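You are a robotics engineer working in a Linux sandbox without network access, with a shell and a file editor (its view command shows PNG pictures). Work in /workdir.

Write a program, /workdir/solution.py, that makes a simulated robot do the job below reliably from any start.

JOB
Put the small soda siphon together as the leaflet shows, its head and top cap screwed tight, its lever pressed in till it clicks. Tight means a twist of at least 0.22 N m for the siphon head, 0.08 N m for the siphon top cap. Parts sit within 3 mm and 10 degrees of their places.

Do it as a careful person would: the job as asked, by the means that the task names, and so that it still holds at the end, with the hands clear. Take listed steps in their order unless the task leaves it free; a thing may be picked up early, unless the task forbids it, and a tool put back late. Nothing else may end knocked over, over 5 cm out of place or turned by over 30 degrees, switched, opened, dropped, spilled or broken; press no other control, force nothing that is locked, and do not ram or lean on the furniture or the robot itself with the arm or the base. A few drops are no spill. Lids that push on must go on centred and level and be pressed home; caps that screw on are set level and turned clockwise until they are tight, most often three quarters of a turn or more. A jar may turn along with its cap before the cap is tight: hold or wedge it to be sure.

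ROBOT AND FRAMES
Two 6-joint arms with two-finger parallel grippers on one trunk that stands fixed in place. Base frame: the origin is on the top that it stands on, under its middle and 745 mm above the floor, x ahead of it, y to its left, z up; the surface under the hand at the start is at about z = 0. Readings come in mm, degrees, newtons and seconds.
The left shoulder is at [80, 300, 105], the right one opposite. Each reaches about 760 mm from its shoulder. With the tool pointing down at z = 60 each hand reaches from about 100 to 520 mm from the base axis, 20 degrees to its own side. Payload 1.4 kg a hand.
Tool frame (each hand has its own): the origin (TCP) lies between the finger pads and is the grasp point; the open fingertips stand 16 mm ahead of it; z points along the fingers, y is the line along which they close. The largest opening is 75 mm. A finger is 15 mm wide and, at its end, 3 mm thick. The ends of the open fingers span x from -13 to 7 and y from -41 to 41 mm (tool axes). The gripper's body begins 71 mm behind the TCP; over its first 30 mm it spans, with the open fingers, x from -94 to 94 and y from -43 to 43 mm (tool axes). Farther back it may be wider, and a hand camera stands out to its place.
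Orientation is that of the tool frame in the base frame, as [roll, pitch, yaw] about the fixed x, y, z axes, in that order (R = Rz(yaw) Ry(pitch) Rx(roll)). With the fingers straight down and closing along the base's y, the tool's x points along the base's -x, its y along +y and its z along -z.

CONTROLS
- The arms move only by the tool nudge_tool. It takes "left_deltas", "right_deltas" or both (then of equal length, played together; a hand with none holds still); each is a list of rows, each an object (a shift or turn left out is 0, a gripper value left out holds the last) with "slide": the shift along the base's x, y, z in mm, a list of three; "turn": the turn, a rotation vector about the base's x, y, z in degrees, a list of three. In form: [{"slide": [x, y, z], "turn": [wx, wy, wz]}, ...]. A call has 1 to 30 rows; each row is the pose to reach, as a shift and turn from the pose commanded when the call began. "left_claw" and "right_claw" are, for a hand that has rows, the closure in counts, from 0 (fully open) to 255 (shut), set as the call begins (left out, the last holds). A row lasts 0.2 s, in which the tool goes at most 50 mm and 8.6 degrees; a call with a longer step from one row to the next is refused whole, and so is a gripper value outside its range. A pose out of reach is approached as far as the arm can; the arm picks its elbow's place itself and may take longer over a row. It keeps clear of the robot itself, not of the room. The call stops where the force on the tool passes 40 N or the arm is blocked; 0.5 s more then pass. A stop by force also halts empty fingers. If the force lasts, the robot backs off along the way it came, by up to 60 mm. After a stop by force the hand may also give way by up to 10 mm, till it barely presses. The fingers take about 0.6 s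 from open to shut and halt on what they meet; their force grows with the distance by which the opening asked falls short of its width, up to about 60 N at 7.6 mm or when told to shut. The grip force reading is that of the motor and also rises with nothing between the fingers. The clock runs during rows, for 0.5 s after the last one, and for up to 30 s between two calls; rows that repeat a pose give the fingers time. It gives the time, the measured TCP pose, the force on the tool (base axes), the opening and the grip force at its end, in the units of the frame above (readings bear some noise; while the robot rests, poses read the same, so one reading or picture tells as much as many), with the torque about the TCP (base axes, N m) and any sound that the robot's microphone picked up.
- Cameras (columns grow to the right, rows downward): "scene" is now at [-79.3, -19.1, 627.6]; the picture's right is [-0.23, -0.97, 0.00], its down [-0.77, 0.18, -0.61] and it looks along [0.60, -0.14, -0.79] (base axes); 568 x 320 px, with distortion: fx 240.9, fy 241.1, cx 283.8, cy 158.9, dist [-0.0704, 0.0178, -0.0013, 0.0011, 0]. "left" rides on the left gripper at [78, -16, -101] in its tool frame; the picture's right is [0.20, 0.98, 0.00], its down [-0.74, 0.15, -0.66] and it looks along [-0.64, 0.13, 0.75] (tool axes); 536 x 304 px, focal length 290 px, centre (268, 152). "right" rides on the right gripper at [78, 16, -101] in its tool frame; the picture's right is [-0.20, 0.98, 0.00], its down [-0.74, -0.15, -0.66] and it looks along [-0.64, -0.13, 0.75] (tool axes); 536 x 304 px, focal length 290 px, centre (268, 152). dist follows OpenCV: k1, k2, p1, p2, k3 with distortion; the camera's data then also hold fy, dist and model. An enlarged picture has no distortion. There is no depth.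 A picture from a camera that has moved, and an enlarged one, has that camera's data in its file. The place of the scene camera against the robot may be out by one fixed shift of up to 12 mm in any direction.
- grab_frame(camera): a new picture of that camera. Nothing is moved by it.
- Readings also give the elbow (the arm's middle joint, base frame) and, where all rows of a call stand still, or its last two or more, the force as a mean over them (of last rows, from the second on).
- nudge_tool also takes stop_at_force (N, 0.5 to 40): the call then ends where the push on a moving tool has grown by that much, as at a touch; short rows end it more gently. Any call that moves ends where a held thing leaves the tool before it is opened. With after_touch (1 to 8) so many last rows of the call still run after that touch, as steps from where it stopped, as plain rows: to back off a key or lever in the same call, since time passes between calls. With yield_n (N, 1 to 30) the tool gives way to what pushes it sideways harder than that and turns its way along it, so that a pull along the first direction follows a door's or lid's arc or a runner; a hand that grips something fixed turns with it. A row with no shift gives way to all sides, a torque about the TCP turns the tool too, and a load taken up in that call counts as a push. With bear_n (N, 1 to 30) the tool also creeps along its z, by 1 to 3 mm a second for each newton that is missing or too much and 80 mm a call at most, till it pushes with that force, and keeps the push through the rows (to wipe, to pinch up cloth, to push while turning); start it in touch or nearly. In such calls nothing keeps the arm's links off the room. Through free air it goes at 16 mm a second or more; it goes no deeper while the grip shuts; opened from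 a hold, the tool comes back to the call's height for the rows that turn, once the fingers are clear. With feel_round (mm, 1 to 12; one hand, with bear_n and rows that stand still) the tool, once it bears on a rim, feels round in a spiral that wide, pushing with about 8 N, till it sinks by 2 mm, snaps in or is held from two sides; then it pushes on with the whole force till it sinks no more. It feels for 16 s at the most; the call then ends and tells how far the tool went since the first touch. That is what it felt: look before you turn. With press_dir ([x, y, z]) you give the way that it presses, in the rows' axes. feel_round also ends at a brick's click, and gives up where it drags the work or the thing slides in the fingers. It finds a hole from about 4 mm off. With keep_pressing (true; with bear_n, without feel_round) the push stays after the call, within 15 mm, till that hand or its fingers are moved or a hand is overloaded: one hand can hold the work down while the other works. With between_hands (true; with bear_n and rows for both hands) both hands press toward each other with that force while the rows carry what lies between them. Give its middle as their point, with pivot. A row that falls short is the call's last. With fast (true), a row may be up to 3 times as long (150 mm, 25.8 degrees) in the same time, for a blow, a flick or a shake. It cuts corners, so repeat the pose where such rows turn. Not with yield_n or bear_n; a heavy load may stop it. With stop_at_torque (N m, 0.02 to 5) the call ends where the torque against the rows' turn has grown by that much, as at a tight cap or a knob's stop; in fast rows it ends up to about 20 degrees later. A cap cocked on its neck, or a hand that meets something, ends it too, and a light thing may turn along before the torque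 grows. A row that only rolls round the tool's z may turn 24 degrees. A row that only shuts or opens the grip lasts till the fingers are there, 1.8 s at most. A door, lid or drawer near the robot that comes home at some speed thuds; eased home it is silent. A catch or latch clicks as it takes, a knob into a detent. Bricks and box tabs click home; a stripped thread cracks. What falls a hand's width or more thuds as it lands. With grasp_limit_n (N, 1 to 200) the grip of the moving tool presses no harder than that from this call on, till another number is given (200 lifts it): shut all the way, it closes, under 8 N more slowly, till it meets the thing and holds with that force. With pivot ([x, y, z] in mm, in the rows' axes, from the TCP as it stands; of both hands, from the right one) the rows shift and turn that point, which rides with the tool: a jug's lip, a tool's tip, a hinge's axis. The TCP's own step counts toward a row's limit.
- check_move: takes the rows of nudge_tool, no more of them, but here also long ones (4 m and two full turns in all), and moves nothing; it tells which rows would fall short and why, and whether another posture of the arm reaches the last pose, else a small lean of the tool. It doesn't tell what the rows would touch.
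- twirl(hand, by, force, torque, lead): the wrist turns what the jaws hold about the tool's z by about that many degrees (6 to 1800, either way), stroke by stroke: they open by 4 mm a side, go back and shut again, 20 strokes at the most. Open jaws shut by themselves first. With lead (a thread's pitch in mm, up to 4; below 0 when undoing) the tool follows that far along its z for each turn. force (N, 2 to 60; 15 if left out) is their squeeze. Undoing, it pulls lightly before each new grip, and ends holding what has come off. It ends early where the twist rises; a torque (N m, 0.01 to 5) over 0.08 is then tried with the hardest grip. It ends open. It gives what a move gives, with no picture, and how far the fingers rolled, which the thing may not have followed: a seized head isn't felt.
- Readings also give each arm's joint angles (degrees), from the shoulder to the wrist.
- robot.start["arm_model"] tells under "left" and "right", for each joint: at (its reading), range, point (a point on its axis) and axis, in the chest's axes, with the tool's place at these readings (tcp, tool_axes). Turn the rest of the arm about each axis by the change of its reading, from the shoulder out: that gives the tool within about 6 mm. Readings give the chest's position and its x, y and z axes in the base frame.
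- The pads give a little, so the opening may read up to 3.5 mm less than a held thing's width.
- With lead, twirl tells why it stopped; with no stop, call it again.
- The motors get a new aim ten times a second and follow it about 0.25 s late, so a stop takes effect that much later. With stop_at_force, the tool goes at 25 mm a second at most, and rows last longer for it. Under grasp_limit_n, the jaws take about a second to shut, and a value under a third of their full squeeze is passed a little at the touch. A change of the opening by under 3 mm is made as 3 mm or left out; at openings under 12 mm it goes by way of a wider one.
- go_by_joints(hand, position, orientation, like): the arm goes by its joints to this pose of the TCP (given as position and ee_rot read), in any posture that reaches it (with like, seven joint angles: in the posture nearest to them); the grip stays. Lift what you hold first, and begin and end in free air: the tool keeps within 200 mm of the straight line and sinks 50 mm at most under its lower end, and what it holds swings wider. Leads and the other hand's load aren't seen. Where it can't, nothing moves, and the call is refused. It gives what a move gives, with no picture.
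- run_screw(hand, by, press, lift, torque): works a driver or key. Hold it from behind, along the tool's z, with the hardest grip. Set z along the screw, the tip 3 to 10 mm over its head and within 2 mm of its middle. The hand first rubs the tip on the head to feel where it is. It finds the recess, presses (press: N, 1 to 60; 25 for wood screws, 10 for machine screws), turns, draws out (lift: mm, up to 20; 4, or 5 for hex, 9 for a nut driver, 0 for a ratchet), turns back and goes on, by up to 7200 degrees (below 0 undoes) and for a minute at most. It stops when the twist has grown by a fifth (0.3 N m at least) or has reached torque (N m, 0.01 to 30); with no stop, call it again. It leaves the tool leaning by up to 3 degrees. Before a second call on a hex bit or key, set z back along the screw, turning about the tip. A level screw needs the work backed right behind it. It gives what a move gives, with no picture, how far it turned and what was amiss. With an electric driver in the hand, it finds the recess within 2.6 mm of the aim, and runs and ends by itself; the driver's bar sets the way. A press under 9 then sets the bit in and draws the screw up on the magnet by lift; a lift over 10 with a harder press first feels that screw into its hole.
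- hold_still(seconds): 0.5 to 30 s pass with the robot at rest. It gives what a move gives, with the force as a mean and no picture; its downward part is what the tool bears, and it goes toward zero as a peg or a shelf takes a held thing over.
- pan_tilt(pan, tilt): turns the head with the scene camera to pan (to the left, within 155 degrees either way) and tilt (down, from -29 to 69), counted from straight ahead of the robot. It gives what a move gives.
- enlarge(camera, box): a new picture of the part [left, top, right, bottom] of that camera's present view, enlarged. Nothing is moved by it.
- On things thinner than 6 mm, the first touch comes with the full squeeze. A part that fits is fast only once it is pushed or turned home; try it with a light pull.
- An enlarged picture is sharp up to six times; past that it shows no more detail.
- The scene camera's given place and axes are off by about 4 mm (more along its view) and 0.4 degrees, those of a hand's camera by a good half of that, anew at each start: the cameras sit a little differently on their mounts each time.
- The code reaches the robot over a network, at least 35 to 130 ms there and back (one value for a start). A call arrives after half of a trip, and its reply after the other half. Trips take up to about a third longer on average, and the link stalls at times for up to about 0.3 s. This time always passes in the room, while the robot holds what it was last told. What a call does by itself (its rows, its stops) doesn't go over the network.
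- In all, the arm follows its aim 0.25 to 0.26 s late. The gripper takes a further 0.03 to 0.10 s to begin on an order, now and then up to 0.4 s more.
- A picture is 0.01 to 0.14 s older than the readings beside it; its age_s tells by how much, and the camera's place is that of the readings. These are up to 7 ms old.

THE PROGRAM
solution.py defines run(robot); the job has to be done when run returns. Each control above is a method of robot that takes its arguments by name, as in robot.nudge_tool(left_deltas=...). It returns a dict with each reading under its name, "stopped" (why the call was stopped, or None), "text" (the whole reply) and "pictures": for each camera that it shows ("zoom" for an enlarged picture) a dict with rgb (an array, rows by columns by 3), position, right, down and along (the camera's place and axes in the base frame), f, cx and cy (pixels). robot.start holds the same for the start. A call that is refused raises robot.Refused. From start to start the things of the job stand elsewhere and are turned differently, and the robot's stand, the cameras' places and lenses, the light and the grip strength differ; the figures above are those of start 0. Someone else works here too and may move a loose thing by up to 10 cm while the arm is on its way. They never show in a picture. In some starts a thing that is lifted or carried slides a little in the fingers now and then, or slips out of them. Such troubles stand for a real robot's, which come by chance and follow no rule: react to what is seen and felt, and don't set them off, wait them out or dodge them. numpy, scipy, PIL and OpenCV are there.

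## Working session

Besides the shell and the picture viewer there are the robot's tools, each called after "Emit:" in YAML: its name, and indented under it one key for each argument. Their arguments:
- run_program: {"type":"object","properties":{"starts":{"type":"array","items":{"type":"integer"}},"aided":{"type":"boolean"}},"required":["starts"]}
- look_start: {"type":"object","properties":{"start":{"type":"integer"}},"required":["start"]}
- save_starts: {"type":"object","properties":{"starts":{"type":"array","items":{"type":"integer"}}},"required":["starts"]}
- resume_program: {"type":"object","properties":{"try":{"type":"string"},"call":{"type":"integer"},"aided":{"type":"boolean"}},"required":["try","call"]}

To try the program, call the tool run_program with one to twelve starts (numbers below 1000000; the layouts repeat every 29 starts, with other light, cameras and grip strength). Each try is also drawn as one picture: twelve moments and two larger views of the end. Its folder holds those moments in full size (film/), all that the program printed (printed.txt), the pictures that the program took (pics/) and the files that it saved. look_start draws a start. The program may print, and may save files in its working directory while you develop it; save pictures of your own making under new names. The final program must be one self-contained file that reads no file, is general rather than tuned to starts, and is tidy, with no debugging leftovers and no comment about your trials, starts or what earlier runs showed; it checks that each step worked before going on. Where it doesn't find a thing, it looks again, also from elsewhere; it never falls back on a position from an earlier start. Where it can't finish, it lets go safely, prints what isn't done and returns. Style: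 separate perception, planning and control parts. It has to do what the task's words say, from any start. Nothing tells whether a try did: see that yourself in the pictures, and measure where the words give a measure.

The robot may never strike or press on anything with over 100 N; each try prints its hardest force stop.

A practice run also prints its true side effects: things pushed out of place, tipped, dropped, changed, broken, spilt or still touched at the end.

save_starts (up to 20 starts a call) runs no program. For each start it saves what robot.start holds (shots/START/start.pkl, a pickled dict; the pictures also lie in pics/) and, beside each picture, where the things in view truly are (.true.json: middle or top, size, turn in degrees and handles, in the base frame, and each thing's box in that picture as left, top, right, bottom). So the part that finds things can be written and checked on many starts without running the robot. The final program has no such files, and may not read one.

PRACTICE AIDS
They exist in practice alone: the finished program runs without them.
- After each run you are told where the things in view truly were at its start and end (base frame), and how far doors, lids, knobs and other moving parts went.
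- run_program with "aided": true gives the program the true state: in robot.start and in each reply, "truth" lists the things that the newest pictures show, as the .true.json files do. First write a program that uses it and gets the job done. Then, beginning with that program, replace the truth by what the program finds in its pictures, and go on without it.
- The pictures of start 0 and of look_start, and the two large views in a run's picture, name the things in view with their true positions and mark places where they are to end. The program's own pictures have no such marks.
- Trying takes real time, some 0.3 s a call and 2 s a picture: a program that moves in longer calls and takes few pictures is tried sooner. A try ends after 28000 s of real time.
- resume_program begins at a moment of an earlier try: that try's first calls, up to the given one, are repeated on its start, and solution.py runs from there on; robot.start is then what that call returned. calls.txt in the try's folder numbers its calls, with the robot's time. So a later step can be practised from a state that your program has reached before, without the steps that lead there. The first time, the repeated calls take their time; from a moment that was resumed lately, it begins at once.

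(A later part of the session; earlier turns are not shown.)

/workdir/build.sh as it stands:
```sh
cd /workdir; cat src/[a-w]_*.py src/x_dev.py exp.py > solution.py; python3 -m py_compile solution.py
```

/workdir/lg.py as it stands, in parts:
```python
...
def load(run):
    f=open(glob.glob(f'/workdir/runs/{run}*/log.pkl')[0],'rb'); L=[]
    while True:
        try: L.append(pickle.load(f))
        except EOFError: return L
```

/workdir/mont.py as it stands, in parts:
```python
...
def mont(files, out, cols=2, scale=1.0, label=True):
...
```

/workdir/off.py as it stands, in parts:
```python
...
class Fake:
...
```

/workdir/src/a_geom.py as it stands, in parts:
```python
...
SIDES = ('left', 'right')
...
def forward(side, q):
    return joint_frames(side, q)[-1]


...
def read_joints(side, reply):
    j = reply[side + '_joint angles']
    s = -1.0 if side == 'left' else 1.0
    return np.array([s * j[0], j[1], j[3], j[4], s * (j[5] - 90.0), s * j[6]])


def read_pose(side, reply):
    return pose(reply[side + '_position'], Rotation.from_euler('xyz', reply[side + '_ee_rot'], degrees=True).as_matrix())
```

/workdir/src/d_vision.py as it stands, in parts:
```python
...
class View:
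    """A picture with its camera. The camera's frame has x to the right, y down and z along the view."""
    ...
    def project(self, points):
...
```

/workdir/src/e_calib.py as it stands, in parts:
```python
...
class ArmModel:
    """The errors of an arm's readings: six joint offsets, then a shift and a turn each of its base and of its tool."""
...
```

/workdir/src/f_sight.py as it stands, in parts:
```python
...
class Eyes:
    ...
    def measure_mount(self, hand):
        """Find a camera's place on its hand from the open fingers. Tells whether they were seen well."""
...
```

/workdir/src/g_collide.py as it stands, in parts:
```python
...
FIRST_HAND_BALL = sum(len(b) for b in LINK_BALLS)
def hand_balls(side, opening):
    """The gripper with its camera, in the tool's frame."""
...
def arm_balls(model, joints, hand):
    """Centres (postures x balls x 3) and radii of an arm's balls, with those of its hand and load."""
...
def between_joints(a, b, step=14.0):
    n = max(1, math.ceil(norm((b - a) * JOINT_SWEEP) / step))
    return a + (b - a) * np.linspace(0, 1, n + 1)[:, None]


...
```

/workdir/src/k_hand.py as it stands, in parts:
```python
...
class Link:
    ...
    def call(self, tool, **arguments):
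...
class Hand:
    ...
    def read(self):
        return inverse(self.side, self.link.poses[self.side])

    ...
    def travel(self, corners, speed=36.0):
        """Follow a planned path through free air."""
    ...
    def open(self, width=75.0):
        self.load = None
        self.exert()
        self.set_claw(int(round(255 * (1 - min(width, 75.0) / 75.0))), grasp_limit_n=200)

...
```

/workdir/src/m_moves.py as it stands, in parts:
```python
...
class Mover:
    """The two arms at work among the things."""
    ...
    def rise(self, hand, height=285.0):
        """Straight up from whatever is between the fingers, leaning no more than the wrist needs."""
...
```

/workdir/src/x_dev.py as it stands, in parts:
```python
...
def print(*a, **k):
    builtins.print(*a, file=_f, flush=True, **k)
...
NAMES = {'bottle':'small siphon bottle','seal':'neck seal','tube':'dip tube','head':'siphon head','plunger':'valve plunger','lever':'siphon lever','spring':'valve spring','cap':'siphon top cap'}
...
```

```bash
cd /workdir; cp -r src bak/src_ctx3; ls shots/0 shots/0/pics; cat shots/0/pics/000_scene.true.json | head -c 5000; echo; cat mont.py; cat off.py; cat tr.py; cat t5.py | head -40; cat last.sh
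```

```text
shots/0:
pics
start.pkl

shots/0/pics:
000_left.json
000_left.png
000_left.true.json
000_right.json
000_right.png
000_right.true.json
000_scene.json
000_scene.png
000_scene.true.json
{"time_s": 0.0, "things": [{"name": "small siphon bottle", "centre": [331.0, 57.0, 93.0], "size": [66.0, 66.0, 185.0], "yaw": 171.0, "tilt": 0, "foot_top_z": [0.0, 185.0], "box": [206, 143, 237, 197]}, {"name": "neck seal", "centre": [259.0, 216.0, 6.0], "size": [28.0, 28.0, 11.0], "yaw": -167.0, "tilt": 0, "foot_top_z": [0.0, 11.0], "box": [166, 212, 177, 223]}, {"name": "dip tube", "centre": [496.0, -14.0, 100.0], "size": [22.0, 22.0, 176.0], "yaw": -170.0, "tilt": 0, "foot_top_z": [12.0, 188.0], "box": [232, 99, 243, 135]}, {"name": "valve plunger", "centre": [358.0, -58.0, 19.0], "size": [14.0, 14.0, 38.0], "yaw": -108.0, "tilt": 0, "foot_top_z": [0.0, 38.0], "box": [260, 166, 265, 176]}, {"name": "valve spring", "centre": [438.0, -229.0, 8.0], "size": [13.0, 13.0, 15.0], "yaw": 137.0, "tilt": 0, "foot_top_z": [0.0, 15.0]}, {"name": "siphon head", "centre": [396.0, -142.0, 13.0], "size": [79.0, 40.0, 59.0], "yaw": -134.0, "tilt": 104, "foot_top_z": [-26.0, 52.0], "box": [279, 147, 301, 169]}, {"name": "siphon lever", "centre": [205.0, -148.0, 7.0], "size": [67.0, 14.0, 14.0], "yaw": -41.0, "tilt": 0, "foot_top_z": [0.0, 14.0], "box": [296, 199, 310, 221]}, {"name": "siphon top cap", "centre": [224.0, -15.0, 14.0], "size": [34.0, 34.0, 28.0], "yaw": 165.0, "tilt": 0, "foot_top_z": [0.0, 28.0], "box": [249, 205, 262, 220]}, {"name": "tube stand", "centre": [496.0, -14.0, 25.0], "size": [80.0, 80.0, 50.0], "yaw": -170.0, "tilt": 0, "foot_top_z": [0.0, 50.0], "box": [232, 129, 255, 153]}, {"name": "siphon leaflet", "centre": [755.0, -280.0, 133.0], "size": [420.0, 193.0, 265.0],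 "yaw": -178.0, "tilt": 0, "foot_top_z": [0.0, 265.0], "box": [266, 3, 338, 126]}]}
import sys, cv2, numpy as np
def mont(files, out, cols=2, scale=1.0, label=True):
    ims=[cv2.imread(f) if isinstance(f,str) else f for f in files]
    h=max(i.shape[0] for i in ims); w=max(i.shape[1] for i in ims)
    rows=(len(ims)+cols-1)//cols
    M=np.zeros((rows*h,cols*w,3),np.uint8)
    for k,i in enumerate(ims):
        r,c=divmod(k,cols); M[r*h:r*h+i.shape[0],c*w:c*w+i.shape[1]]=i
        if label and isinstance(files[k],str):
            cv2.putText(M,'/'.join(files[k].split('/')[-3:]).replace('pics/',''),(c*w+3,r*h+12),cv2.FONT_HERSHEY_SIMPLEX,0.4,(0,255,255),1)
    if scale!=1: M=cv2.resize(M,None,fx=scale,fy=scale,interpolation=cv2.INTER_CUBIC if scale>1 else cv2.INTER_AREA)
    cv2.imwrite(out,M)
if __name__=='__main__':
    mont(sys.argv[4:],sys.argv[1],int(sys.argv[2]),float(sys.argv[3]))
import glob,pickle,sys
for _f in sorted(glob.glob('/workdir/src/[a-w]_*.py')): exec(compile(open(_f).read(),_f,'exec'))
from mont import mont
np.set_printoptions(precision=2,suppress=True,linewidth=200)
def trace(*a,**k): pass
class Fake:
    def __init__(s,n=15): s.start=pickle.load(open(f'/workdir/shots/{n}/start.pkl','rb'))
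import sys,glob
from mont import mont
run=sorted(glob.glob('/workdir/runs/*'))[-1] if sys.argv[1]=='-' else sorted(glob.glob(f'/workdir/runs/{sys.argv[1]}*'))[0]
ns=[]
for a in sys.argv[4:]:
    if '-' in a: x,y=a.split('-'); ns+=range(int(x),int(y)+1)
    else: ns.append(int(a))
fs=[f for n in ns for f in glob.glob(f'{run}/tr/{n:03d}.jpg')]
mont(fs,'/workdir/tmp/a.png',int(sys.argv[2]),float(sys.argv[3]),label=False)
exec(open('off.py').read())
def loadtr(run,n):
    d=pickle.load(open(glob.glob(f'runs/{run}*/tr/{n:03d}.pkl')[0],'rb'))
    v=View(dict(rgb=d['rgb'],f=d['f'][0],fy=d['f'][1],cx=d['centre'][0]+.5,cy=d['centre'][1]+.5,dist=d['dist']),d['frame']); return v,d
def draw(v,items,box,k=5):
    x0,y0,x1,y1=box; im=cv2.resize(v.rgb[y0:y1,x0:x1,::-1],None,fx=k,fy=k,interpolation=cv2.INTER_CUBIC)
    im=np.clip(255*(im/255.)**.65,0,255).astype(np.uint8)
    for s,T in items:
        e=Edges(v,s,T,spacing=4)
        for p in e.pixels(T)[0]: cv2.circle(im,tuple(int(a) for a in np.round(((p-(x0,y0)+.5)*k-.5)*16)),20,(0,255,0),-1,cv2.LINE_AA,4)
    return im
if __name__=='__main__':
    v,d=loadtr('023',8); T=d['poses'][0]; T=pose(T[:3,3]+EZ*172.5,rot_z(-33)); f=refine([v],SHAPES['head'].around((0,0,59)),T); print(f.score,heading(f.T[:3,0]))
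    a=draw(v,[(SHAPES['head'],f.T)],(170,0,370,180),4)
    v,d=loadtr('027',3); b=draw(v,[(SHAPES['lever'],d['poses'][0])],(170,20,370,200),4)
    cv2.imwrite('tmp/a.png',np.hstack([a,b]))
ls -d /workdir/runs/* | tail -${1:-1}
```

View /workdir/start0/pics/000_scene.png

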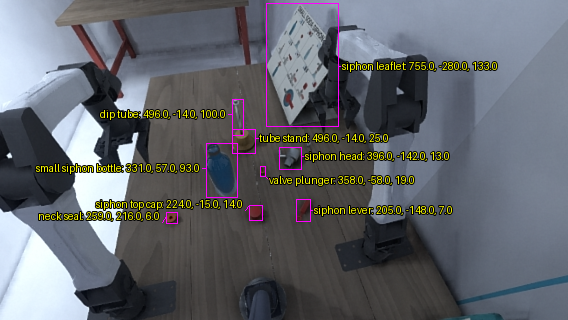

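```bash
cd /workdir; ls runs/035*; cat > exp.py <<'EOF'
def run(robot):
    m = Mover(robot); data = dict(start=robot.start, shots=[])
    for h in m.hands.values(): m.rise(h); print(m.eyes.measure_mount(h), m.eyes.mounts[h.side][:3,3])
    def keep(tag, reply):
        data['shots'].append(dict(tag=tag, pic=list(reply['pictures'].values())[0], truth=reply.get('truth'), q={s: h.joints for s, h in m.hands.items()}))
    for h in m.hands.values(): h.travel([h.joints, np.array([0,-30,80,55,0,0.])])
    for pan in (-100, 100, 50, -50, 0):
        m.link.call('pan_tilt', pan=pan, tilt=55); keep(f'wide{pan}', m.link.call('grab_frame', camera='scene'))
    for s in SIDES: keep(s, m.link.call('grab_frame', camera=s))
    pickle.dump(data, open('survey.pkl', 'wb'))
EOF
sh build.sh
```

```text
calls.txt
ck_u0.pkl
ck_u1.pkl
ck_u2.pkl
ck_u3.pkl
ck_u4.pkl
ck_u5.pkl
ck_u6.pkl
ck_u7.pkl
film
film.png
log.pkl
out.txt
pics
printed.txt
solution.py
tr
```

Emit:
run_program:
  starts: [0,1,2]
  aided: true

```text
start 0: the program ran to its end; ended at 22 s after 18 calls; force stops 0; side effects: none; picture: runs/036_start0/film.png
truly, at the start (base frame, mm): small siphon bottle middle [331.0, 57.0, 93.0], turned 171.0 degrees; neck seal middle [259.0, 216.0, 6.0], turned -167.0 degrees; dip tube middle [496.0, -14.0, 100.0], turned -170.0 degrees; valve plunger middle [358.0, -58.0, 19.0], turned -108.0 degrees; valve spring middle [438.0, -229.0, 8.0], turned 137.0 degrees; siphon head middle [396.0, -142.0, 13.0], turned -134.0 degrees; siphon lever middle [205.0, -148.0, 7.0], turned -41.0 degrees; siphon top cap middle [224.0, -15.0, 14.0], turned 165.0 degrees; tube stand middle [496.0, -14.0, 25.0], turned -170.0 degrees; siphon leaflet middle [755.0, -280.0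, 133.0], turned -178.0 degrees
truly, at the end (base frame, mm): small siphon bottle middle [331.0, 57.0, 93.0], turned 171.0 degrees; neck seal middle [259.0, 216.0, 6.0], turned -167.0 degrees; dip tube middle [496.0, -14.0, 100.0], turned -170.0 degrees; valve plunger middle [358.0, -58.0, 19.0], turned -108.0 degrees; siphon head middle [396.0, -142.0, 13.0], turned -134.0 degrees; siphon lever middle [205.0, -148.0, 7.0], turned -41.0 degrees; siphon top cap middle [224.0, -15.0, 14.0], turned 165.0 degrees

start 1: the program ran to its end; ended at 23 s after 18 calls; force stops 0; side effects: none; picture: runs/036_start1/film.png
truly, at the start (base frame, mm): small siphon bottle middle [364.0, 47.0, 93.0], turned 119.0 degrees; neck seal middle [264.0, 236.0, 6.0], turned 165.0 degrees; dip tube middle [538.0, 289.0, 100.0], turned -151.0 degrees; valve plunger middle [452.0, 220.0, 19.0], turned 121.0 degrees; valve spring middle [410.0, 189.0, 8.0], turned 52.0 degrees; siphon head middle [404.0, 478.0, 13.0], turned 156.0 degrees; siphon lever middle [178.0, -65.0, 7.0], turned 13.0 degrees; siphon top cap middle [109.0, 50.0, 14.0], turned -165.0 degrees; tube stand middle [538.0, 289.0, 25.0], turned -151.0 degrees; bicarbonate box middle [202.0, -442.0, 85.0], turned -145.0 degrees; siphon leaflet middle [784.0, 206.0, 133.0], turned -140.0 degrees
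truly, at the end (base frame, mm): small siphon bottle middle [364.0, 47.0, 93.0], turned 119.0 degrees; neck seal middle [264.0, 236.0, 6.0], turned 165.0 degrees; dip tube middle [538.0, 289.0, 100.0], turned -151.0 degrees; valve plunger middle [452.0, 220.0, 19.0], turned 121.0 degrees; siphon head middle [404.0, 478.0, 13.0], turned 156.0 degrees; siphon lever middle [178.0, -65.0, 7.0], turned 13.0 degrees; siphon top cap middle [109.0, 50.0, 14.0], turned -165.0 degrees; bicarbonate box middle [202.0, -442.0, 85.0], turned -145.0 degrees

start 2: the program ran to its end; ended at 22 s after 18 calls; force stops 0; side effects: none; picture: runs/036_start2/film.png
truly, at the start (base frame, mm): small siphon bottle middle [200.0, 26.0, 93.0], turned -77.0 degrees; neck seal middle [355.0, 370.0, 6.0], turned 173.0 degrees; dip tube middle [390.0, 261.0, 100.0], turned -54.0 degrees; valve plunger middle [315.0, -205.0, 19.0], turned 25.0 degrees; siphon head middle [233.0, 130.0, 13.0], turned 17.0 degrees; siphon lever middle [455.0, -92.0, 7.0], turned 84.0 degrees; siphon top cap middle [484.0, -216.0, 14.0], turned 53.0 degrees; tube stand middle [390.0, 261.0, 25.0], turned -54.0 degrees; bicarbonate box middle [655.0, -470.0, 85.0], turned -100.0 degrees; siphon leaflet middle [595.0, 448.0, 133.0], turned -93.0 degrees
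truly, at the end (base frame, mm): small siphon bottle middle [200.0, 26.0, 93.0], turned -77.0 degrees; neck seal middle [355.0, 370.0, 6.0], turned 173.0 degrees; dip tube middle [390.0, 261.0, 100.0], turned -54.0 degrees; valve plunger middle [315.0, -205.0, 19.0], turned 25.0 degrees; siphon head middle [233.0, 130.0, 13.0], turned 17.0 degrees; siphon lever middle [455.0, -92.0, 7.0], turned 84.0 degrees; siphon top cap middle [484.0, -216.0, 14.0], turned 53.0 degrees; tube stand middle [390.0, 261.0, 25.0], turned -54.0 degrees
```

```bash
cd /workdir; cat > v1.py <<'EOF'
import pickle,sys,glob,cv2,numpy as np
from mont import mont
ims=[]
for d in sorted(glob.glob(f'runs/{sys.argv[1]}_start*')):
    D=pickle.load(open(d+'/survey.pkl','rb')); S={s['tag']:s for s in D['shots']}
    ims+=[S[t]['pic']['rgb'][...,::-1] for t in sys.argv[2].split(',')]
mont(ims,'tmp/a.png',len(sys.argv[2].split(',')),1)
EOF
python3 v1.py 036 wide50,wide0,wide-50
```

```text
(no output)
```

View /workdir/tmp/a.png

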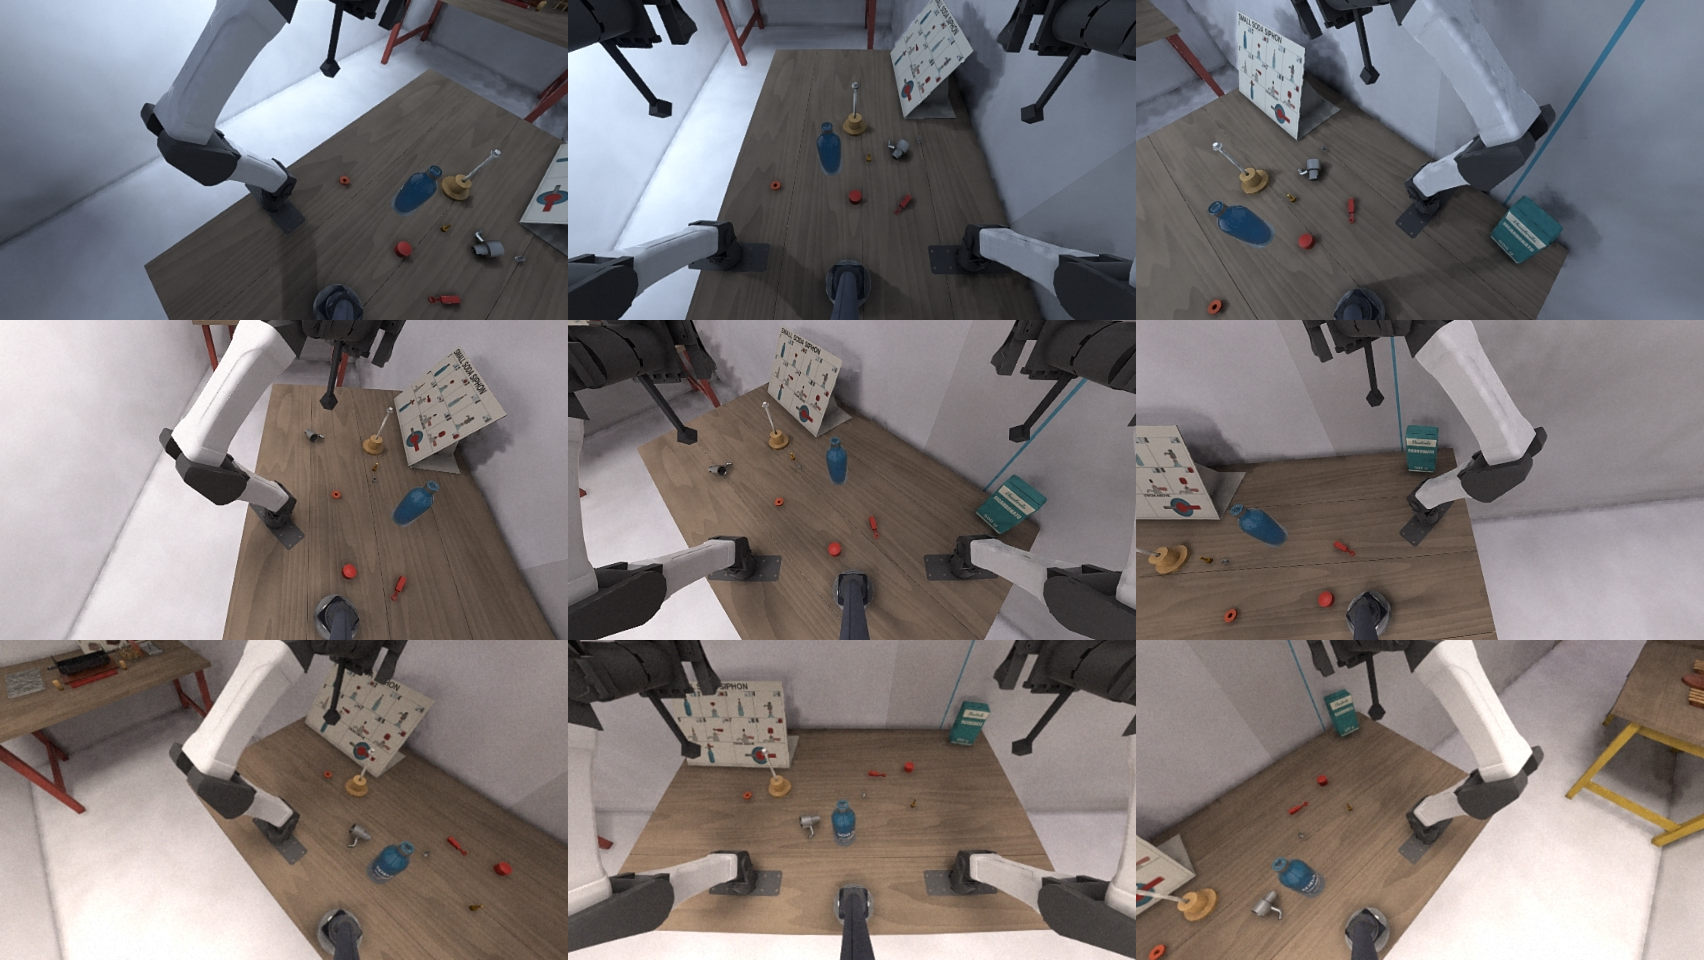

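```bash
cd /workdir; cat > v2.py <<'EOF'
exec(open('off.py').read())
for n in range(20):
    s=Fake(n).start
    print(n, *[ (read_pose(d,s)[:3,3].round(), read_joints(d,s).round()) for d in SIDES], s['head pan, tilt'], s['pictures']['scene']['position'])
M=ArmModel('right'); hb=hand_balls('right',75)
for q in [(0,-30,80,55,0,0),(0,-20,45,60,0,0),(0,-25,50,65,0,0),(0,-30,55,70,0,0),(0,-25,45,80,0,0),(0,-20,40,85,0,0),(0,26,76,79,0,0)]:
    c,r=arm_balls(M,np.array(q,float),hb); c=c[0]
    print(q,'xmax',(c[:,0]+r).max().round(),'xmin',(c[:,0]-r).min().round(),'hand z',(c[FIRST_HAND_BALL:,2]-r[FIRST_HAND_BALL:]).min().round(),forward('right',np.array(q,float))[:3,3].round())
EOF
python3 v2.py
```

```text
0 (array([396., 296., 109.]), array([-0., 26., 77., 79.,  0., -0.])) (array([ 398., -296.,  117.]), array([ 0., 27., 74., 82., -0.,  0.])) [-13.3, 52.3] [-79.3 -19.1 627.6]
1 (array([398., 297., 120.]), array([-0., 26., 74., 81.,  0., -0.])) (array([ 299., -243.,  125.]), array([ 11.,   5., 100.,  77.,  -0.,  11.])) [18.3, 54.8] [-84.1  25.1 624.2]
2 (array([299., 243., 123.]), array([-11.,   4., 101.,  76.,   0., -11.])) (array([ 397., -297.,  119.]), array([ 0., 27., 73., 82., -0.,  0.])) [6.9, 61.0] [-88.5   8.6 615.9]
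3 (array([398., 296., 110.]), array([-0., 26., 76., 79.,  0., -0.])) (array([ 397., -297.,  119.]), array([ 0., 26., 74., 82., -0.,  0.])) [-19.1, 58.2] [-88.5 -24.8 619.5]
4 (array([398., 297., 117.]), array([-0., 26., 75., 80.,  0., -0.])) (array([ 396., -297.,  119.]), array([ 0., 27., 73., 82., -0., -0.])) [6.1, 49.8] [-74.8   9.  631.3]
5 (array([397., 296., 116.]), array([-0., 26., 75., 80.,  0., -0.])) (array([ 299., -243.,  124.]), array([ 11.,   5., 100.,  77.,  -0.,  11.])) [16.2, 53.2] [-81.5  22.9 626.2]
6 (array([397., 297., 110.]), array([-0., 26., 76., 79.,  0., -0.])) (array([ 397., -297.,  119.]), array([ 0., 27., 74., 82., -0.,  0.])) [-11.8, 54.0] [-80.8 -16.5 625.2]
7 (array([398., 297., 122.]), array([-0., 26., 74., 82.,  0., -0.])) (array([ 300., -243.,  294.]), array([ 10., -10.,  74.,  87.,  -2.,  11.])) [14.0, 62.2] [-91.8  17.  614.3]
8 (array([398., 297., 134.]), array([-0., 26., 71., 84., -0., -0.])) (array([ 299., -242.,  293.]), array([ 10., -10.,  74.,  87.,  -2.,  10.])) [24.9, 53.8] [-86.4  34.2 625.5]
9 (array([398., 296., 148.]), array([-0., 27., 66., 88.,  0., -0.])) (array([ 397., -297.,  118.]), array([ 0., 27., 74., 82., -0.,  1.])) [18.8, 50.6] [-79.8  27.3 630. ]
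10 (array([398., 297., 104.]), array([-0., 26., 78., 78.,  0., -0.])) (array([ 397., -297.,  118.]), array([ 0., 27., 74., 82., -0.,  0.])) [-8.0, 56.1] [-82.4 -10.8 622.3]
11 (array([304., 298., 138.]), array([-0.,  5., 97., 80., -0., -1.])) (array([ 299., -243.,  294.]), array([ 10., -10.,  74.,  87.,  -2.,  10.])) [29.0, 54.1] [-89.4  39.2 625. ]
12 (array([160., 541., 128.]), array([ 59.,   1., 103.,  75.,  -0.,  59.])) (array([ 298., -243.,  293.]), array([ 10., -10.,  74.,  88.,  -2.,  10.])) [27.7, 50.9] [-85.2  39.3 629.6]
13 (array([398., 298., 105.]), array([-0., 26., 77., 78., -0., -0.])) (array([ 298., -243.,  124.]), array([ 11.,   5., 100.,  77.,  -0.,  11.])) [2.8, 49.7] [-74.3   4.1 631.3]
14 (array([306., 297., 124.]), array([ -0.,   5., 100.,  76.,   0.,  -0.])) (array([ 299., -241.,  124.]), array([ 11.,   5., 100.,  76.,  -1.,  11.])) [5.8, 54.9] [-80.6   8.1 623.9]
15 (array([398., 297., 110.]), array([-0., 26., 76., 79.,  0., -0.])) (array([ 397., -297.,  118.]), array([ 0., 27., 74., 82., -0.,  0.])) [-9.6, 52.5] [-78.6 -13.7 627.3]
16 (array([397., 296., 132.]), array([-0., 26., 71., 84.,  0., -0.])) (array([ 300., -243.,  123.]), array([ 11.,   5., 100.,  76.,  -0.,  11.])) [37.5, 56.7] [-98.4  47.3 621.5]
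17 (array([397., 296., 103.]), array([-0., 26., 78., 78.,  0., -0.])) (array([ 299., -242.,  124.]), array([ 11.,   5., 100.,  77.,  -0.,  11.])) [6.5, 59.1] [-86.    8.4 618.1]
18 (array([397., 296., 120.]), array([-0., 26., 75., 81.,  0., -0.])) (array([ 299., -244.,  124.]), array([ 11.,   5., 100.,  77.,  -0.,  11.])) [12.8, 52.6] [-79.5  18.2 627.1]
19 (array([400., 297., 128.]), array([-0., 25., 73., 82.,  0., -0.])) (array([ 299., -243.,  293.]), array([ 10., -10.,  74.,  87.,  -2.,  11.])) [12.2, 57.5] [-85.2  16.1 620.3]
(0, -30, 80, 55, 0, 0) xmax 332.0 xmin -127.0 hand z 361.0 [ 318. -300.  432.]
(0, -20, 45, 60, 0, 0) xmax 296.0 xmin -104.0 hand z 463.0 [ 282. -300.  578.]
(0, -25, 50, 65, 0, 0) xmax 271.0 xmin -125.0 hand z 443.0 [ 258. -300.  548.]
(0, -30, 55, 70, 0, 0) xmax 246.0 xmin -145.0 hand z 422.0 [ 233. -300.  516.]
(0, -25, 45, 80, 0, 0) xmax 239.0 xmin -127.0 hand z 427.0 [ 225. -300.  510.]
(0, -20, 40, 85, 0, 0) xmax 252.0 xmin -106.0 hand z 427.0 [ 238. -300.  499.]
(0, 26, 76, 79, 0, 0) xmax 549.0 xmin 66.0 hand z 95.0 [ 400. -300.  111.]
```

```bash
cd /workdir; cat > v2.py <<'EOF'
exec(open('off.py').read())
M=ArmModel('right'); hb=hand_balls('right',75)
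for q0 in [(0,15,55,85,0,0),(10,-10,74,87,0,10),(0,5,65,86,0,0)]:
    c,r=arm_balls(M,between_joints(np.array(q0,float),np.array((0,-20,40,85,0,0.)),100),hb)
    print('xmax',(c[:,:,0]+r).max(1).round(),'hand z',(c[:,FIRST_HAND_BALL:,2]-r[FIRST_HAND_BALL:]).min(1).round())
EOF
python3 v2.py
cat > exp.py <<'EOF'
def run(robot):
    m = Mover(robot); data = dict(start=robot.start, shots=[]); T={}
    for h in m.hands.values(): m.rise(h); print(m.eyes.measure_mount(h), m.eyes.mounts[h.side][:3,3])
    def keep(tag, reply):
        data['shots'].append(dict(tag=tag, pic=list(reply['pictures'].values())[0], q={s: h.joints for s, h in m.hands.items()})); T.update({t['name']:t for t in reply['truth']})
    for h in m.hands.values(): h.travel([h.joints, np.array([0,-20,40,85,0,0.])])
    for pan in (50, -50, 0):
        m.link.call('pan_tilt', pan=pan, tilt=55); keep(f'wide{pan}', m.link.call('grab_frame', camera='scene'))
    for j,y in enumerate((40,125,210)):
        for i,x in enumerate((40,195,350)):
            keep(f'tile{j}{i}', m.link.call('enlarge', camera='scene', box=[x,y,x+178,y+101]))
    v=View(data['shots'][2]['pic'])
    for n,full in NAMES.items():
        if full in T:
            c=np.clip(v.project(np.array(T[full]['centre'],float)),(45,26),(523,294))
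            keep(n, m.link.call('enlarge', camera='scene', box=[c[0]-44.7,c[1]-25.3,c[0]+44.7,c[1]+25.3]))
    data['truth']=T
    pickle.dump(data, open('survey.pkl', 'wb'))
EOF
sh build.sh
```

```text
xmax [486. 420. 336. 252.] hand z [248. 339. 403. 427.]
xmax [360. 334. 294. 252.] hand z [276. 347. 400. 427.]
xmax [440. 388. 320. 252.] hand z [255. 338. 400. 427.]
```

Emit:
run_program:
  starts: [0,1,2,3,4,5,6,7,8,9]
  aided: true

```text
start 0: the program ran to its end; ended at 18 s after 29 calls; force stops 0; side effects: none; picture: runs/037_start0/film.png
truly, at the start (base frame, mm): small siphon bottle middle [331.0, 57.0, 93.0], turned 171.0 degrees; neck seal middle [259.0, 216.0, 6.0], turned -167.0 degrees; dip tube middle [496.0, -14.0, 100.0], turned -170.0 degrees; valve plunger middle [358.0, -58.0, 19.0], turned -108.0 degrees; valve spring middle [438.0, -229.0, 8.0], turned 137.0 degrees; siphon head middle [396.0, -142.0, 13.0], turned -134.0 degrees; siphon lever middle [205.0, -148.0, 7.0], turned -41.0 degrees; siphon top cap middle [224.0, -15.0, 14.0], turned 165.0 degrees; tube stand middle [496.0, -14.0, 25.0], turned -170.0 degrees; siphon leaflet middle [755.0, -280.0, 133.0], turned -178.0 degrees
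truly, at the end (base frame, mm): small siphon bottle middle [331.0, 57.0, 93.0], turned 171.0 degrees; neck seal middle [259.0, 216.0, 6.0], turned -167.0 degrees; dip tube middle [496.0, -14.0, 100.0], turned -170.0 degrees; valve plunger middle [358.0, -58.0, 19.0], turned -108.0 degrees; siphon head middle [396.0, -142.0, 13.0], turned -134.0 degrees; siphon lever middle [205.0, -148.0, 7.0], turned -41.0 degrees; siphon top cap middle [224.0, -15.0, 14.0], turned 165.0 degrees

start 1: the program ran to its end; ended at 18 s after 29 calls; force stops 0; side effects: none; picture: runs/037_start1/film.png
truly, at the start (base frame, mm): small siphon bottle middle [364.0, 47.0, 93.0], turned 119.0 degrees; neck seal middle [264.0, 236.0, 6.0], turned 165.0 degrees; dip tube middle [538.0, 289.0, 100.0], turned -151.0 degrees; valve plunger middle [452.0, 220.0, 19.0], turned 121.0 degrees; valve spring middle [410.0, 189.0, 8.0], turned 52.0 degrees; siphon head middle [404.0, 478.0, 13.0], turned 156.0 degrees; siphon lever middle [178.0, -65.0, 7.0], turned 13.0 degrees; siphon top cap middle [109.0, 50.0, 14.0], turned -165.0 degrees; tube stand middle [538.0, 289.0, 25.0], turned -151.0 degrees; bicarbonate box middle [202.0, -442.0, 85.0], turned -145.0 degrees; siphon leaflet middle [784.0, 206.0, 133.0], turned -140.0 degrees
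truly, at the end (base frame, mm): small siphon bottle middle [364.0, 47.0, 93.0], turned 119.0 degrees; neck seal middle [264.0, 236.0, 6.0], turned 165.0 degrees; dip tube middle [538.0, 289.0, 100.0], turned -151.0 degrees; siphon head middle [404.0, 478.0, 13.0], turned 156.0 degrees; siphon lever middle [178.0, -65.0, 7.0], turned 13.0 degrees; siphon top cap middle [109.0, 50.0, 14.0], turned -165.0 degrees; bicarbonate box middle [202.0, -442.0, 85.0], turned -145.0 degrees

start 2: the program ran to its end; ended at 17 s after 29 calls; force stops 0; side effects: none; picture: runs/037_start2/film.png
truly, at the start (base frame, mm): small siphon bottle middle [200.0, 26.0, 93.0], turned -77.0 degrees; neck seal middle [355.0, 370.0, 6.0], turned 173.0 degrees; dip tube middle [390.0, 261.0, 100.0], turned -54.0 degrees; valve plunger middle [315.0, -205.0, 19.0], turned 25.0 degrees; siphon head middle [233.0, 130.0, 13.0], turned 17.0 degrees; siphon lever middle [455.0, -92.0, 7.0], turned 84.0 degrees; siphon top cap middle [484.0, -216.0, 14.0], turned 53.0 degrees; tube stand middle [390.0, 261.0, 25.0], turned -54.0 degrees; bicarbonate box middle [655.0, -470.0, 85.0], turned -100.0 degrees; siphon leaflet middle [595.0, 448.0, 133.0], turned -93.0 degrees
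truly, at the end (base frame, mm): small siphon bottle middle [200.0, 26.0, 93.0], turned -77.0 degrees; neck seal middle [355.0, 370.0, 6.0], turned 173.0 degrees; dip tube middle [390.0, 261.0, 100.0], turned -54.0 degrees; valve plunger middle [315.0, -205.0, 19.0], turned 25.0 degrees; valve spring middle [357.0, -39.0, 8.0], turned 14.0 degrees; siphon head middle [233.0, 130.0, 13.0], turned 17.0 degrees; siphon lever middle [455.0, -92.0, 7.0], turned 84.0 degrees; siphon top cap middle [484.0, -216.0, 14.0], turned 53.0 degrees

start 3: the program ran to its end; ended at 19 s after 29 calls; force stops 0; side effects: none; picture: runs/037_start3/film.png
truly, at the start (base frame, mm): small siphon bottle middle [108.0, -132.0, 93.0], turned 127.0 degrees; neck seal middle [374.0, 27.0, 6.0], turned 121.0 degrees; dip tube middle [330.0, 127.0, 100.0], turned -85.0 degrees; valve plunger middle [141.0, -236.0, 19.0], turned -140.0 degrees; siphon head middle [199.0, 248.0, 13.0], turned -7.0 degrees; siphon lever middle [487.0, -218.0, 7.0], turned 26.0 degrees; siphon top cap middle [252.0, -361.0, 14.0], turned -132.0 degrees; siphon leaflet middle [557.0, 363.0, 133.0], turned -95.0 degrees; tube stand middle [330.0, 127.0, 25.0], turned -85.0 degrees; bicarbonate box middle [605.0, -520.0, 85.0], turned -100.0 degrees
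truly, at the end (base frame, mm): small siphon bottle middle [108.0, -132.0, 93.0], turned 127.0 degrees; neck seal middle [374.0, 27.0, 6.0], turned 121.0 degrees; dip tube middle [330.0, 127.0, 100.0], turned -85.0 degrees; valve plunger middle [141.0, -236.0, 19.0], turned -140.0 degrees; siphon head middle [199.0, 248.0, 13.0], turned -7.0 degrees; siphon lever middle [487.0, -218.0, 7.0], turned 26.0 degrees; siphon top cap middle [252.0, -361.0, 14.0], turned -132.0 degrees

start 4: the program ran to its end; ended at 17 s after 29 calls; force stops 0; side effects: none; picture: runs/037_start4/film.png
truly, at the start (base frame, mm): small siphon bottle middle [398.0, 102.0, 93.0], turned -142.0 degrees; neck seal middle [269.0, 227.0, 6.0], turned 7.0 degrees; dip tube middle [354.0, 214.0, 100.0], turned -89.0 degrees; valve plunger middle [239.0, -321.0, 19.0], turned 56.0 degrees; valve spring middle [490.0, -188.0, 8.0], turned 49.0 degrees; siphon head middle [170.0, 158.0, 13.0], turned 104.0 degrees; siphon lever middle [279.0, -166.0, 7.0], turned 132.0 degrees; siphon top cap middle [347.0, -316.0, 14.0], turned -4.0 degrees; tube stand middle [354.0, 214.0, 25.0], turned -89.0 degrees; siphon leaflet middle [568.0, 384.0, 133.0], turned -95.0 degrees; bicarbonate box middle [605.0, -520.0, 85.0], turned -100.0 degrees
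truly, at the end (base frame, mm): small siphon bottle middle [398.0, 102.0, 93.0], turned -142.0 degrees; neck seal middle [269.0, 227.0, 6.0], turned 7.0 degrees; dip tube middle [354.0, 214.0, 100.0], turned -89.0 degrees; valve plunger middle [239.0, -321.0, 19.0], turned 56.0 degrees; valve spring middle [490.0, -188.0, 8.0], turned 49.0 degrees; siphon head middle [170.0, 158.0, 13.0], turned 104.0 degrees; siphon lever middle [279.0, -166.0, 7.0], turned 132.0 degrees; siphon top cap middle [347.0, -316.0, 14.0], turned -4.0 degrees

start 5: the program ran to its end; ended at 18 s after 29 calls; force stops 0; side effects: none; picture: runs/037_start5/film.png
truly, at the start (base frame, mm): small siphon bottle middle [169.0, 5.0, 93.0], turned -61.0 degrees; neck seal middle [322.0, 168.0, 6.0], turned 125.0 degrees; dip tube middle [414.0, 214.0, 100.0], turned -134.0 degrees; siphon head middle [530.0, 236.0, 13.0], turned 139.0 degrees; siphon lever middle [258.0, 31.0, 7.0], turned 170.0 degrees; siphon top cap middle [156.0, -136.0, 14.0], turned -74.0 degrees; tube stand middle [414.0, 214.0, 25.0], turned -134.0 degrees; bicarbonate box middle [166.0, -477.0, 85.0], turned -145.0 degrees; siphon leaflet middle [740.0, 160.0, 133.0], turned -130.0 degrees
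truly, at the end (base frame, mm): small siphon bottle middle [169.0, 5.0, 93.0], turned -61.0 degrees; neck seal middle [322.0, 168.0, 6.0], turned 125.0 degrees; dip tube middle [414.0, 214.0, 100.0], turned -134.0 degrees; siphon head middle [530.0, 236.0, 13.0], turned 139.0 degrees; siphon top cap middle [156.0, -136.0, 14.0], turned -74.0 degrees; bicarbonate box middle [166.0, -477.0, 85.0], turned -145.0 degrees

start 6: the program ran to its end; ended at 18 s after 29 calls; force stops 0; side effects: none; picture: runs/037_start6/film.png
truly, at the start (base frame, mm): small siphon bottle middle [151.0, -130.0, 93.0], turned -81.0 degrees; neck seal middle [411.0, -178.0, 6.0], turned -106.0 degrees; dip tube middle [599.0, 18.0, 100.0], turned -166.0 degrees; valve plunger middle [236.0, 26.0, 19.0], turned 125.0 degrees; valve spring middle [386.0, -87.0, 8.0], turned -100.0 degrees; siphon head middle [393.0, 83.0, 15.0], turned -18.0 degrees; siphon lever middle [308.0, -4.0, 7.0], turned 167.0 degrees; siphon top cap middle [348.0, -144.0, 14.0], turned 90.0 degrees; siphon leaflet middle [727.0, -274.0, 133.0], turned 179.0 degrees; tube stand middle [599.0, 18.0, 25.0], turned -166.0 degrees
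truly, at the end (base frame, mm): small siphon bottle middle [151.0, -130.0, 93.0], turned -81.0 degrees; neck seal middle [411.0, -178.0, 6.0], turned -106.0 degrees; dip tube middle [599.0, 18.0, 100.0], turned -166.0 degrees; valve plunger middle [236.0, 26.0, 19.0], turned 125.0 degrees; valve spring middle [386.0, -87.0, 8.0], turned -100.0 degrees; siphon head middle [393.0, 83.0, 15.0], turned -18.0 degrees; siphon lever middle [308.0, -4.0, 7.0], turned 167.0 degrees; siphon top cap middle [348.0, -144.0, 14.0], turned 90.0 degrees

start 7: the program ran to its end; ended at 14 s after 28 calls; force stops 0; side effects: none; picture: runs/037_start7/film.png
truly, at the start (base frame, mm): small siphon bottle middle [246.0, 1.0, 93.0], turned -82.0 degrees; neck seal middle [450.0, 348.0, 6.0], turned 110.0 degrees; dip tube middle [382.0, 203.0, 100.0], turned -102.0 degrees; valve plunger middle [185.0, 119.0, 19.0], turned 19.0 degrees; valve spring middle [224.0, -98.0, 8.0], turned -52.0 degrees; siphon head middle [240.0, 308.0, 13.0], turned 0.0 degrees; siphon lever middle [33.0, -181.0, 7.0], turned -145.0 degrees; siphon top cap middle [282.0, 130.0, 14.0], turned 159.0 degrees; tube stand middle [382.0, 203.0, 25.0], turned -102.0 degrees; siphon leaflet middle [655.0, 146.0, 133.0], turned -136.0 degrees; bicarbonate box middle [95.0, -477.0, 85.0], turned -145.0 degrees
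truly, at the end (base frame, mm): small siphon bottle middle [246.0, 1.0, 93.0], turned -82.0 degrees; neck seal middle [450.0, 348.0, 6.0], turned 110.0 degrees; dip tube middle [382.0, 203.0, 100.0], turned -102.0 degrees; valve plunger middle [185.0, 119.0, 19.0], turned 19.0 degrees; valve spring middle [224.0, -98.0, 8.0], turned -52.0 degrees; siphon head middle [240.0, 308.0, 13.0], turned 0.0 degrees; siphon lever middle [33.0, -181.0, 7.0], turned -145.0 degrees; siphon top cap middle [282.0, 130.0, 14.0], turned 159.0 degrees

start 8: the program ran to its end; ended at 14 s after 28 calls; force stops 0; side effects: none; picture: runs/037_start8/film.png
truly, at the start (base frame, mm): small siphon bottle middle [295.0, 97.0, 93.0], turned 96.0 degrees; neck seal middle [389.0, 161.0, 6.0], turned -148.0 degrees; dip tube middle [479.0, 331.0, 100.0], turned -122.0 degrees; valve plunger middle [202.0, 11.0, 19.0], turned 123.0 degrees; valve spring middle [435.0, 96.0, 8.0], turned -92.0 degrees; siphon lever middle [293.0, 222.0, 7.0], turned 125.0 degrees; siphon top cap middle [190.0, -95.0, 14.0], turned 103.0 degrees; tube stand middle [480.0, 331.0, 25.0], turned -122.0 degrees; bicarbonate box middle [166.0, -407.0, 85.0], turned -145.0 degrees; siphon leaflet middle [746.0, 254.0, 133.0], turned -140.0 degrees
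truly, at the end (base frame, mm): small siphon bottle middle [295.0, 97.0, 93.0], turned 96.0 degrees; neck seal middle [389.0, 161.0, 6.0], turned -148.0 degrees; dip tube middle [479.0, 331.0, 100.0], turned -122.0 degrees; valve plunger middle [202.0, 11.0, 19.0], turned 123.0 degrees; siphon head middle [297.0, 503.0, 13.0], turned -84.0 degrees; siphon lever middle [293.0, 222.0, 7.0], turned 125.0 degrees; siphon top cap middle [190.0, -95.0, 14.0], turned 103.0 degrees; bicarbonate box middle [166.0, -407.0, 85.0], turned -145.0 degrees

start 9: the program ran to its end; ended at 18 s after 29 calls; force stops 0; side effects: none; picture: runs/037_start9/film.png
truly, at the start (base frame, mm): small siphon bottle middle [394.0, -171.0, 93.0], turned 25.0 degrees; neck seal middle [308.0, 256.0, 6.0], turned -13.0 degrees; dip tube middle [400.0, 276.0, 100.0], turned -121.0 degrees; valve plunger middle [209.0, 181.0, 19.0], turned 4.0 degrees; siphon head middle [357.0, 441.0, 13.0], turned -47.0 degrees; siphon lever middle [299.0, -68.0, 7.0], turned 11.0 degrees; siphon top cap middle [402.0, 71.0, 14.0], turned 75.0 degrees; tube stand middle [400.0, 276.0, 25.0], turned -121.0 degrees; siphon leaflet middle [611.0, 387.0, 133.0], turned -85.0 degrees; bicarbonate box middle [655.0, -470.0, 85.0], turned -100.0 degrees
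truly, at the end (base frame, mm): small siphon bottle middle [394.0, -171.0, 93.0], turned 25.0 degrees; neck seal middle [308.0, 256.0, 6.0], turned -13.0 degrees; dip tube middle [400.0, 276.0, 100.0], turned -121.0 degrees; valve plunger middle [209.0, 181.0, 19.0], turned 4.0 degrees; valve spring middle [379.0, -24.0, 8.0], turned -121.0 degrees; siphon head middle [357.0, 441.0, 13.0], turned -47.0 degrees; siphon lever middle [299.0, -68.0, 7.0], turned 11.0 degrees; siphon top cap middle [402.0, 71.0, 14.0], turned 75.0 degrees
```

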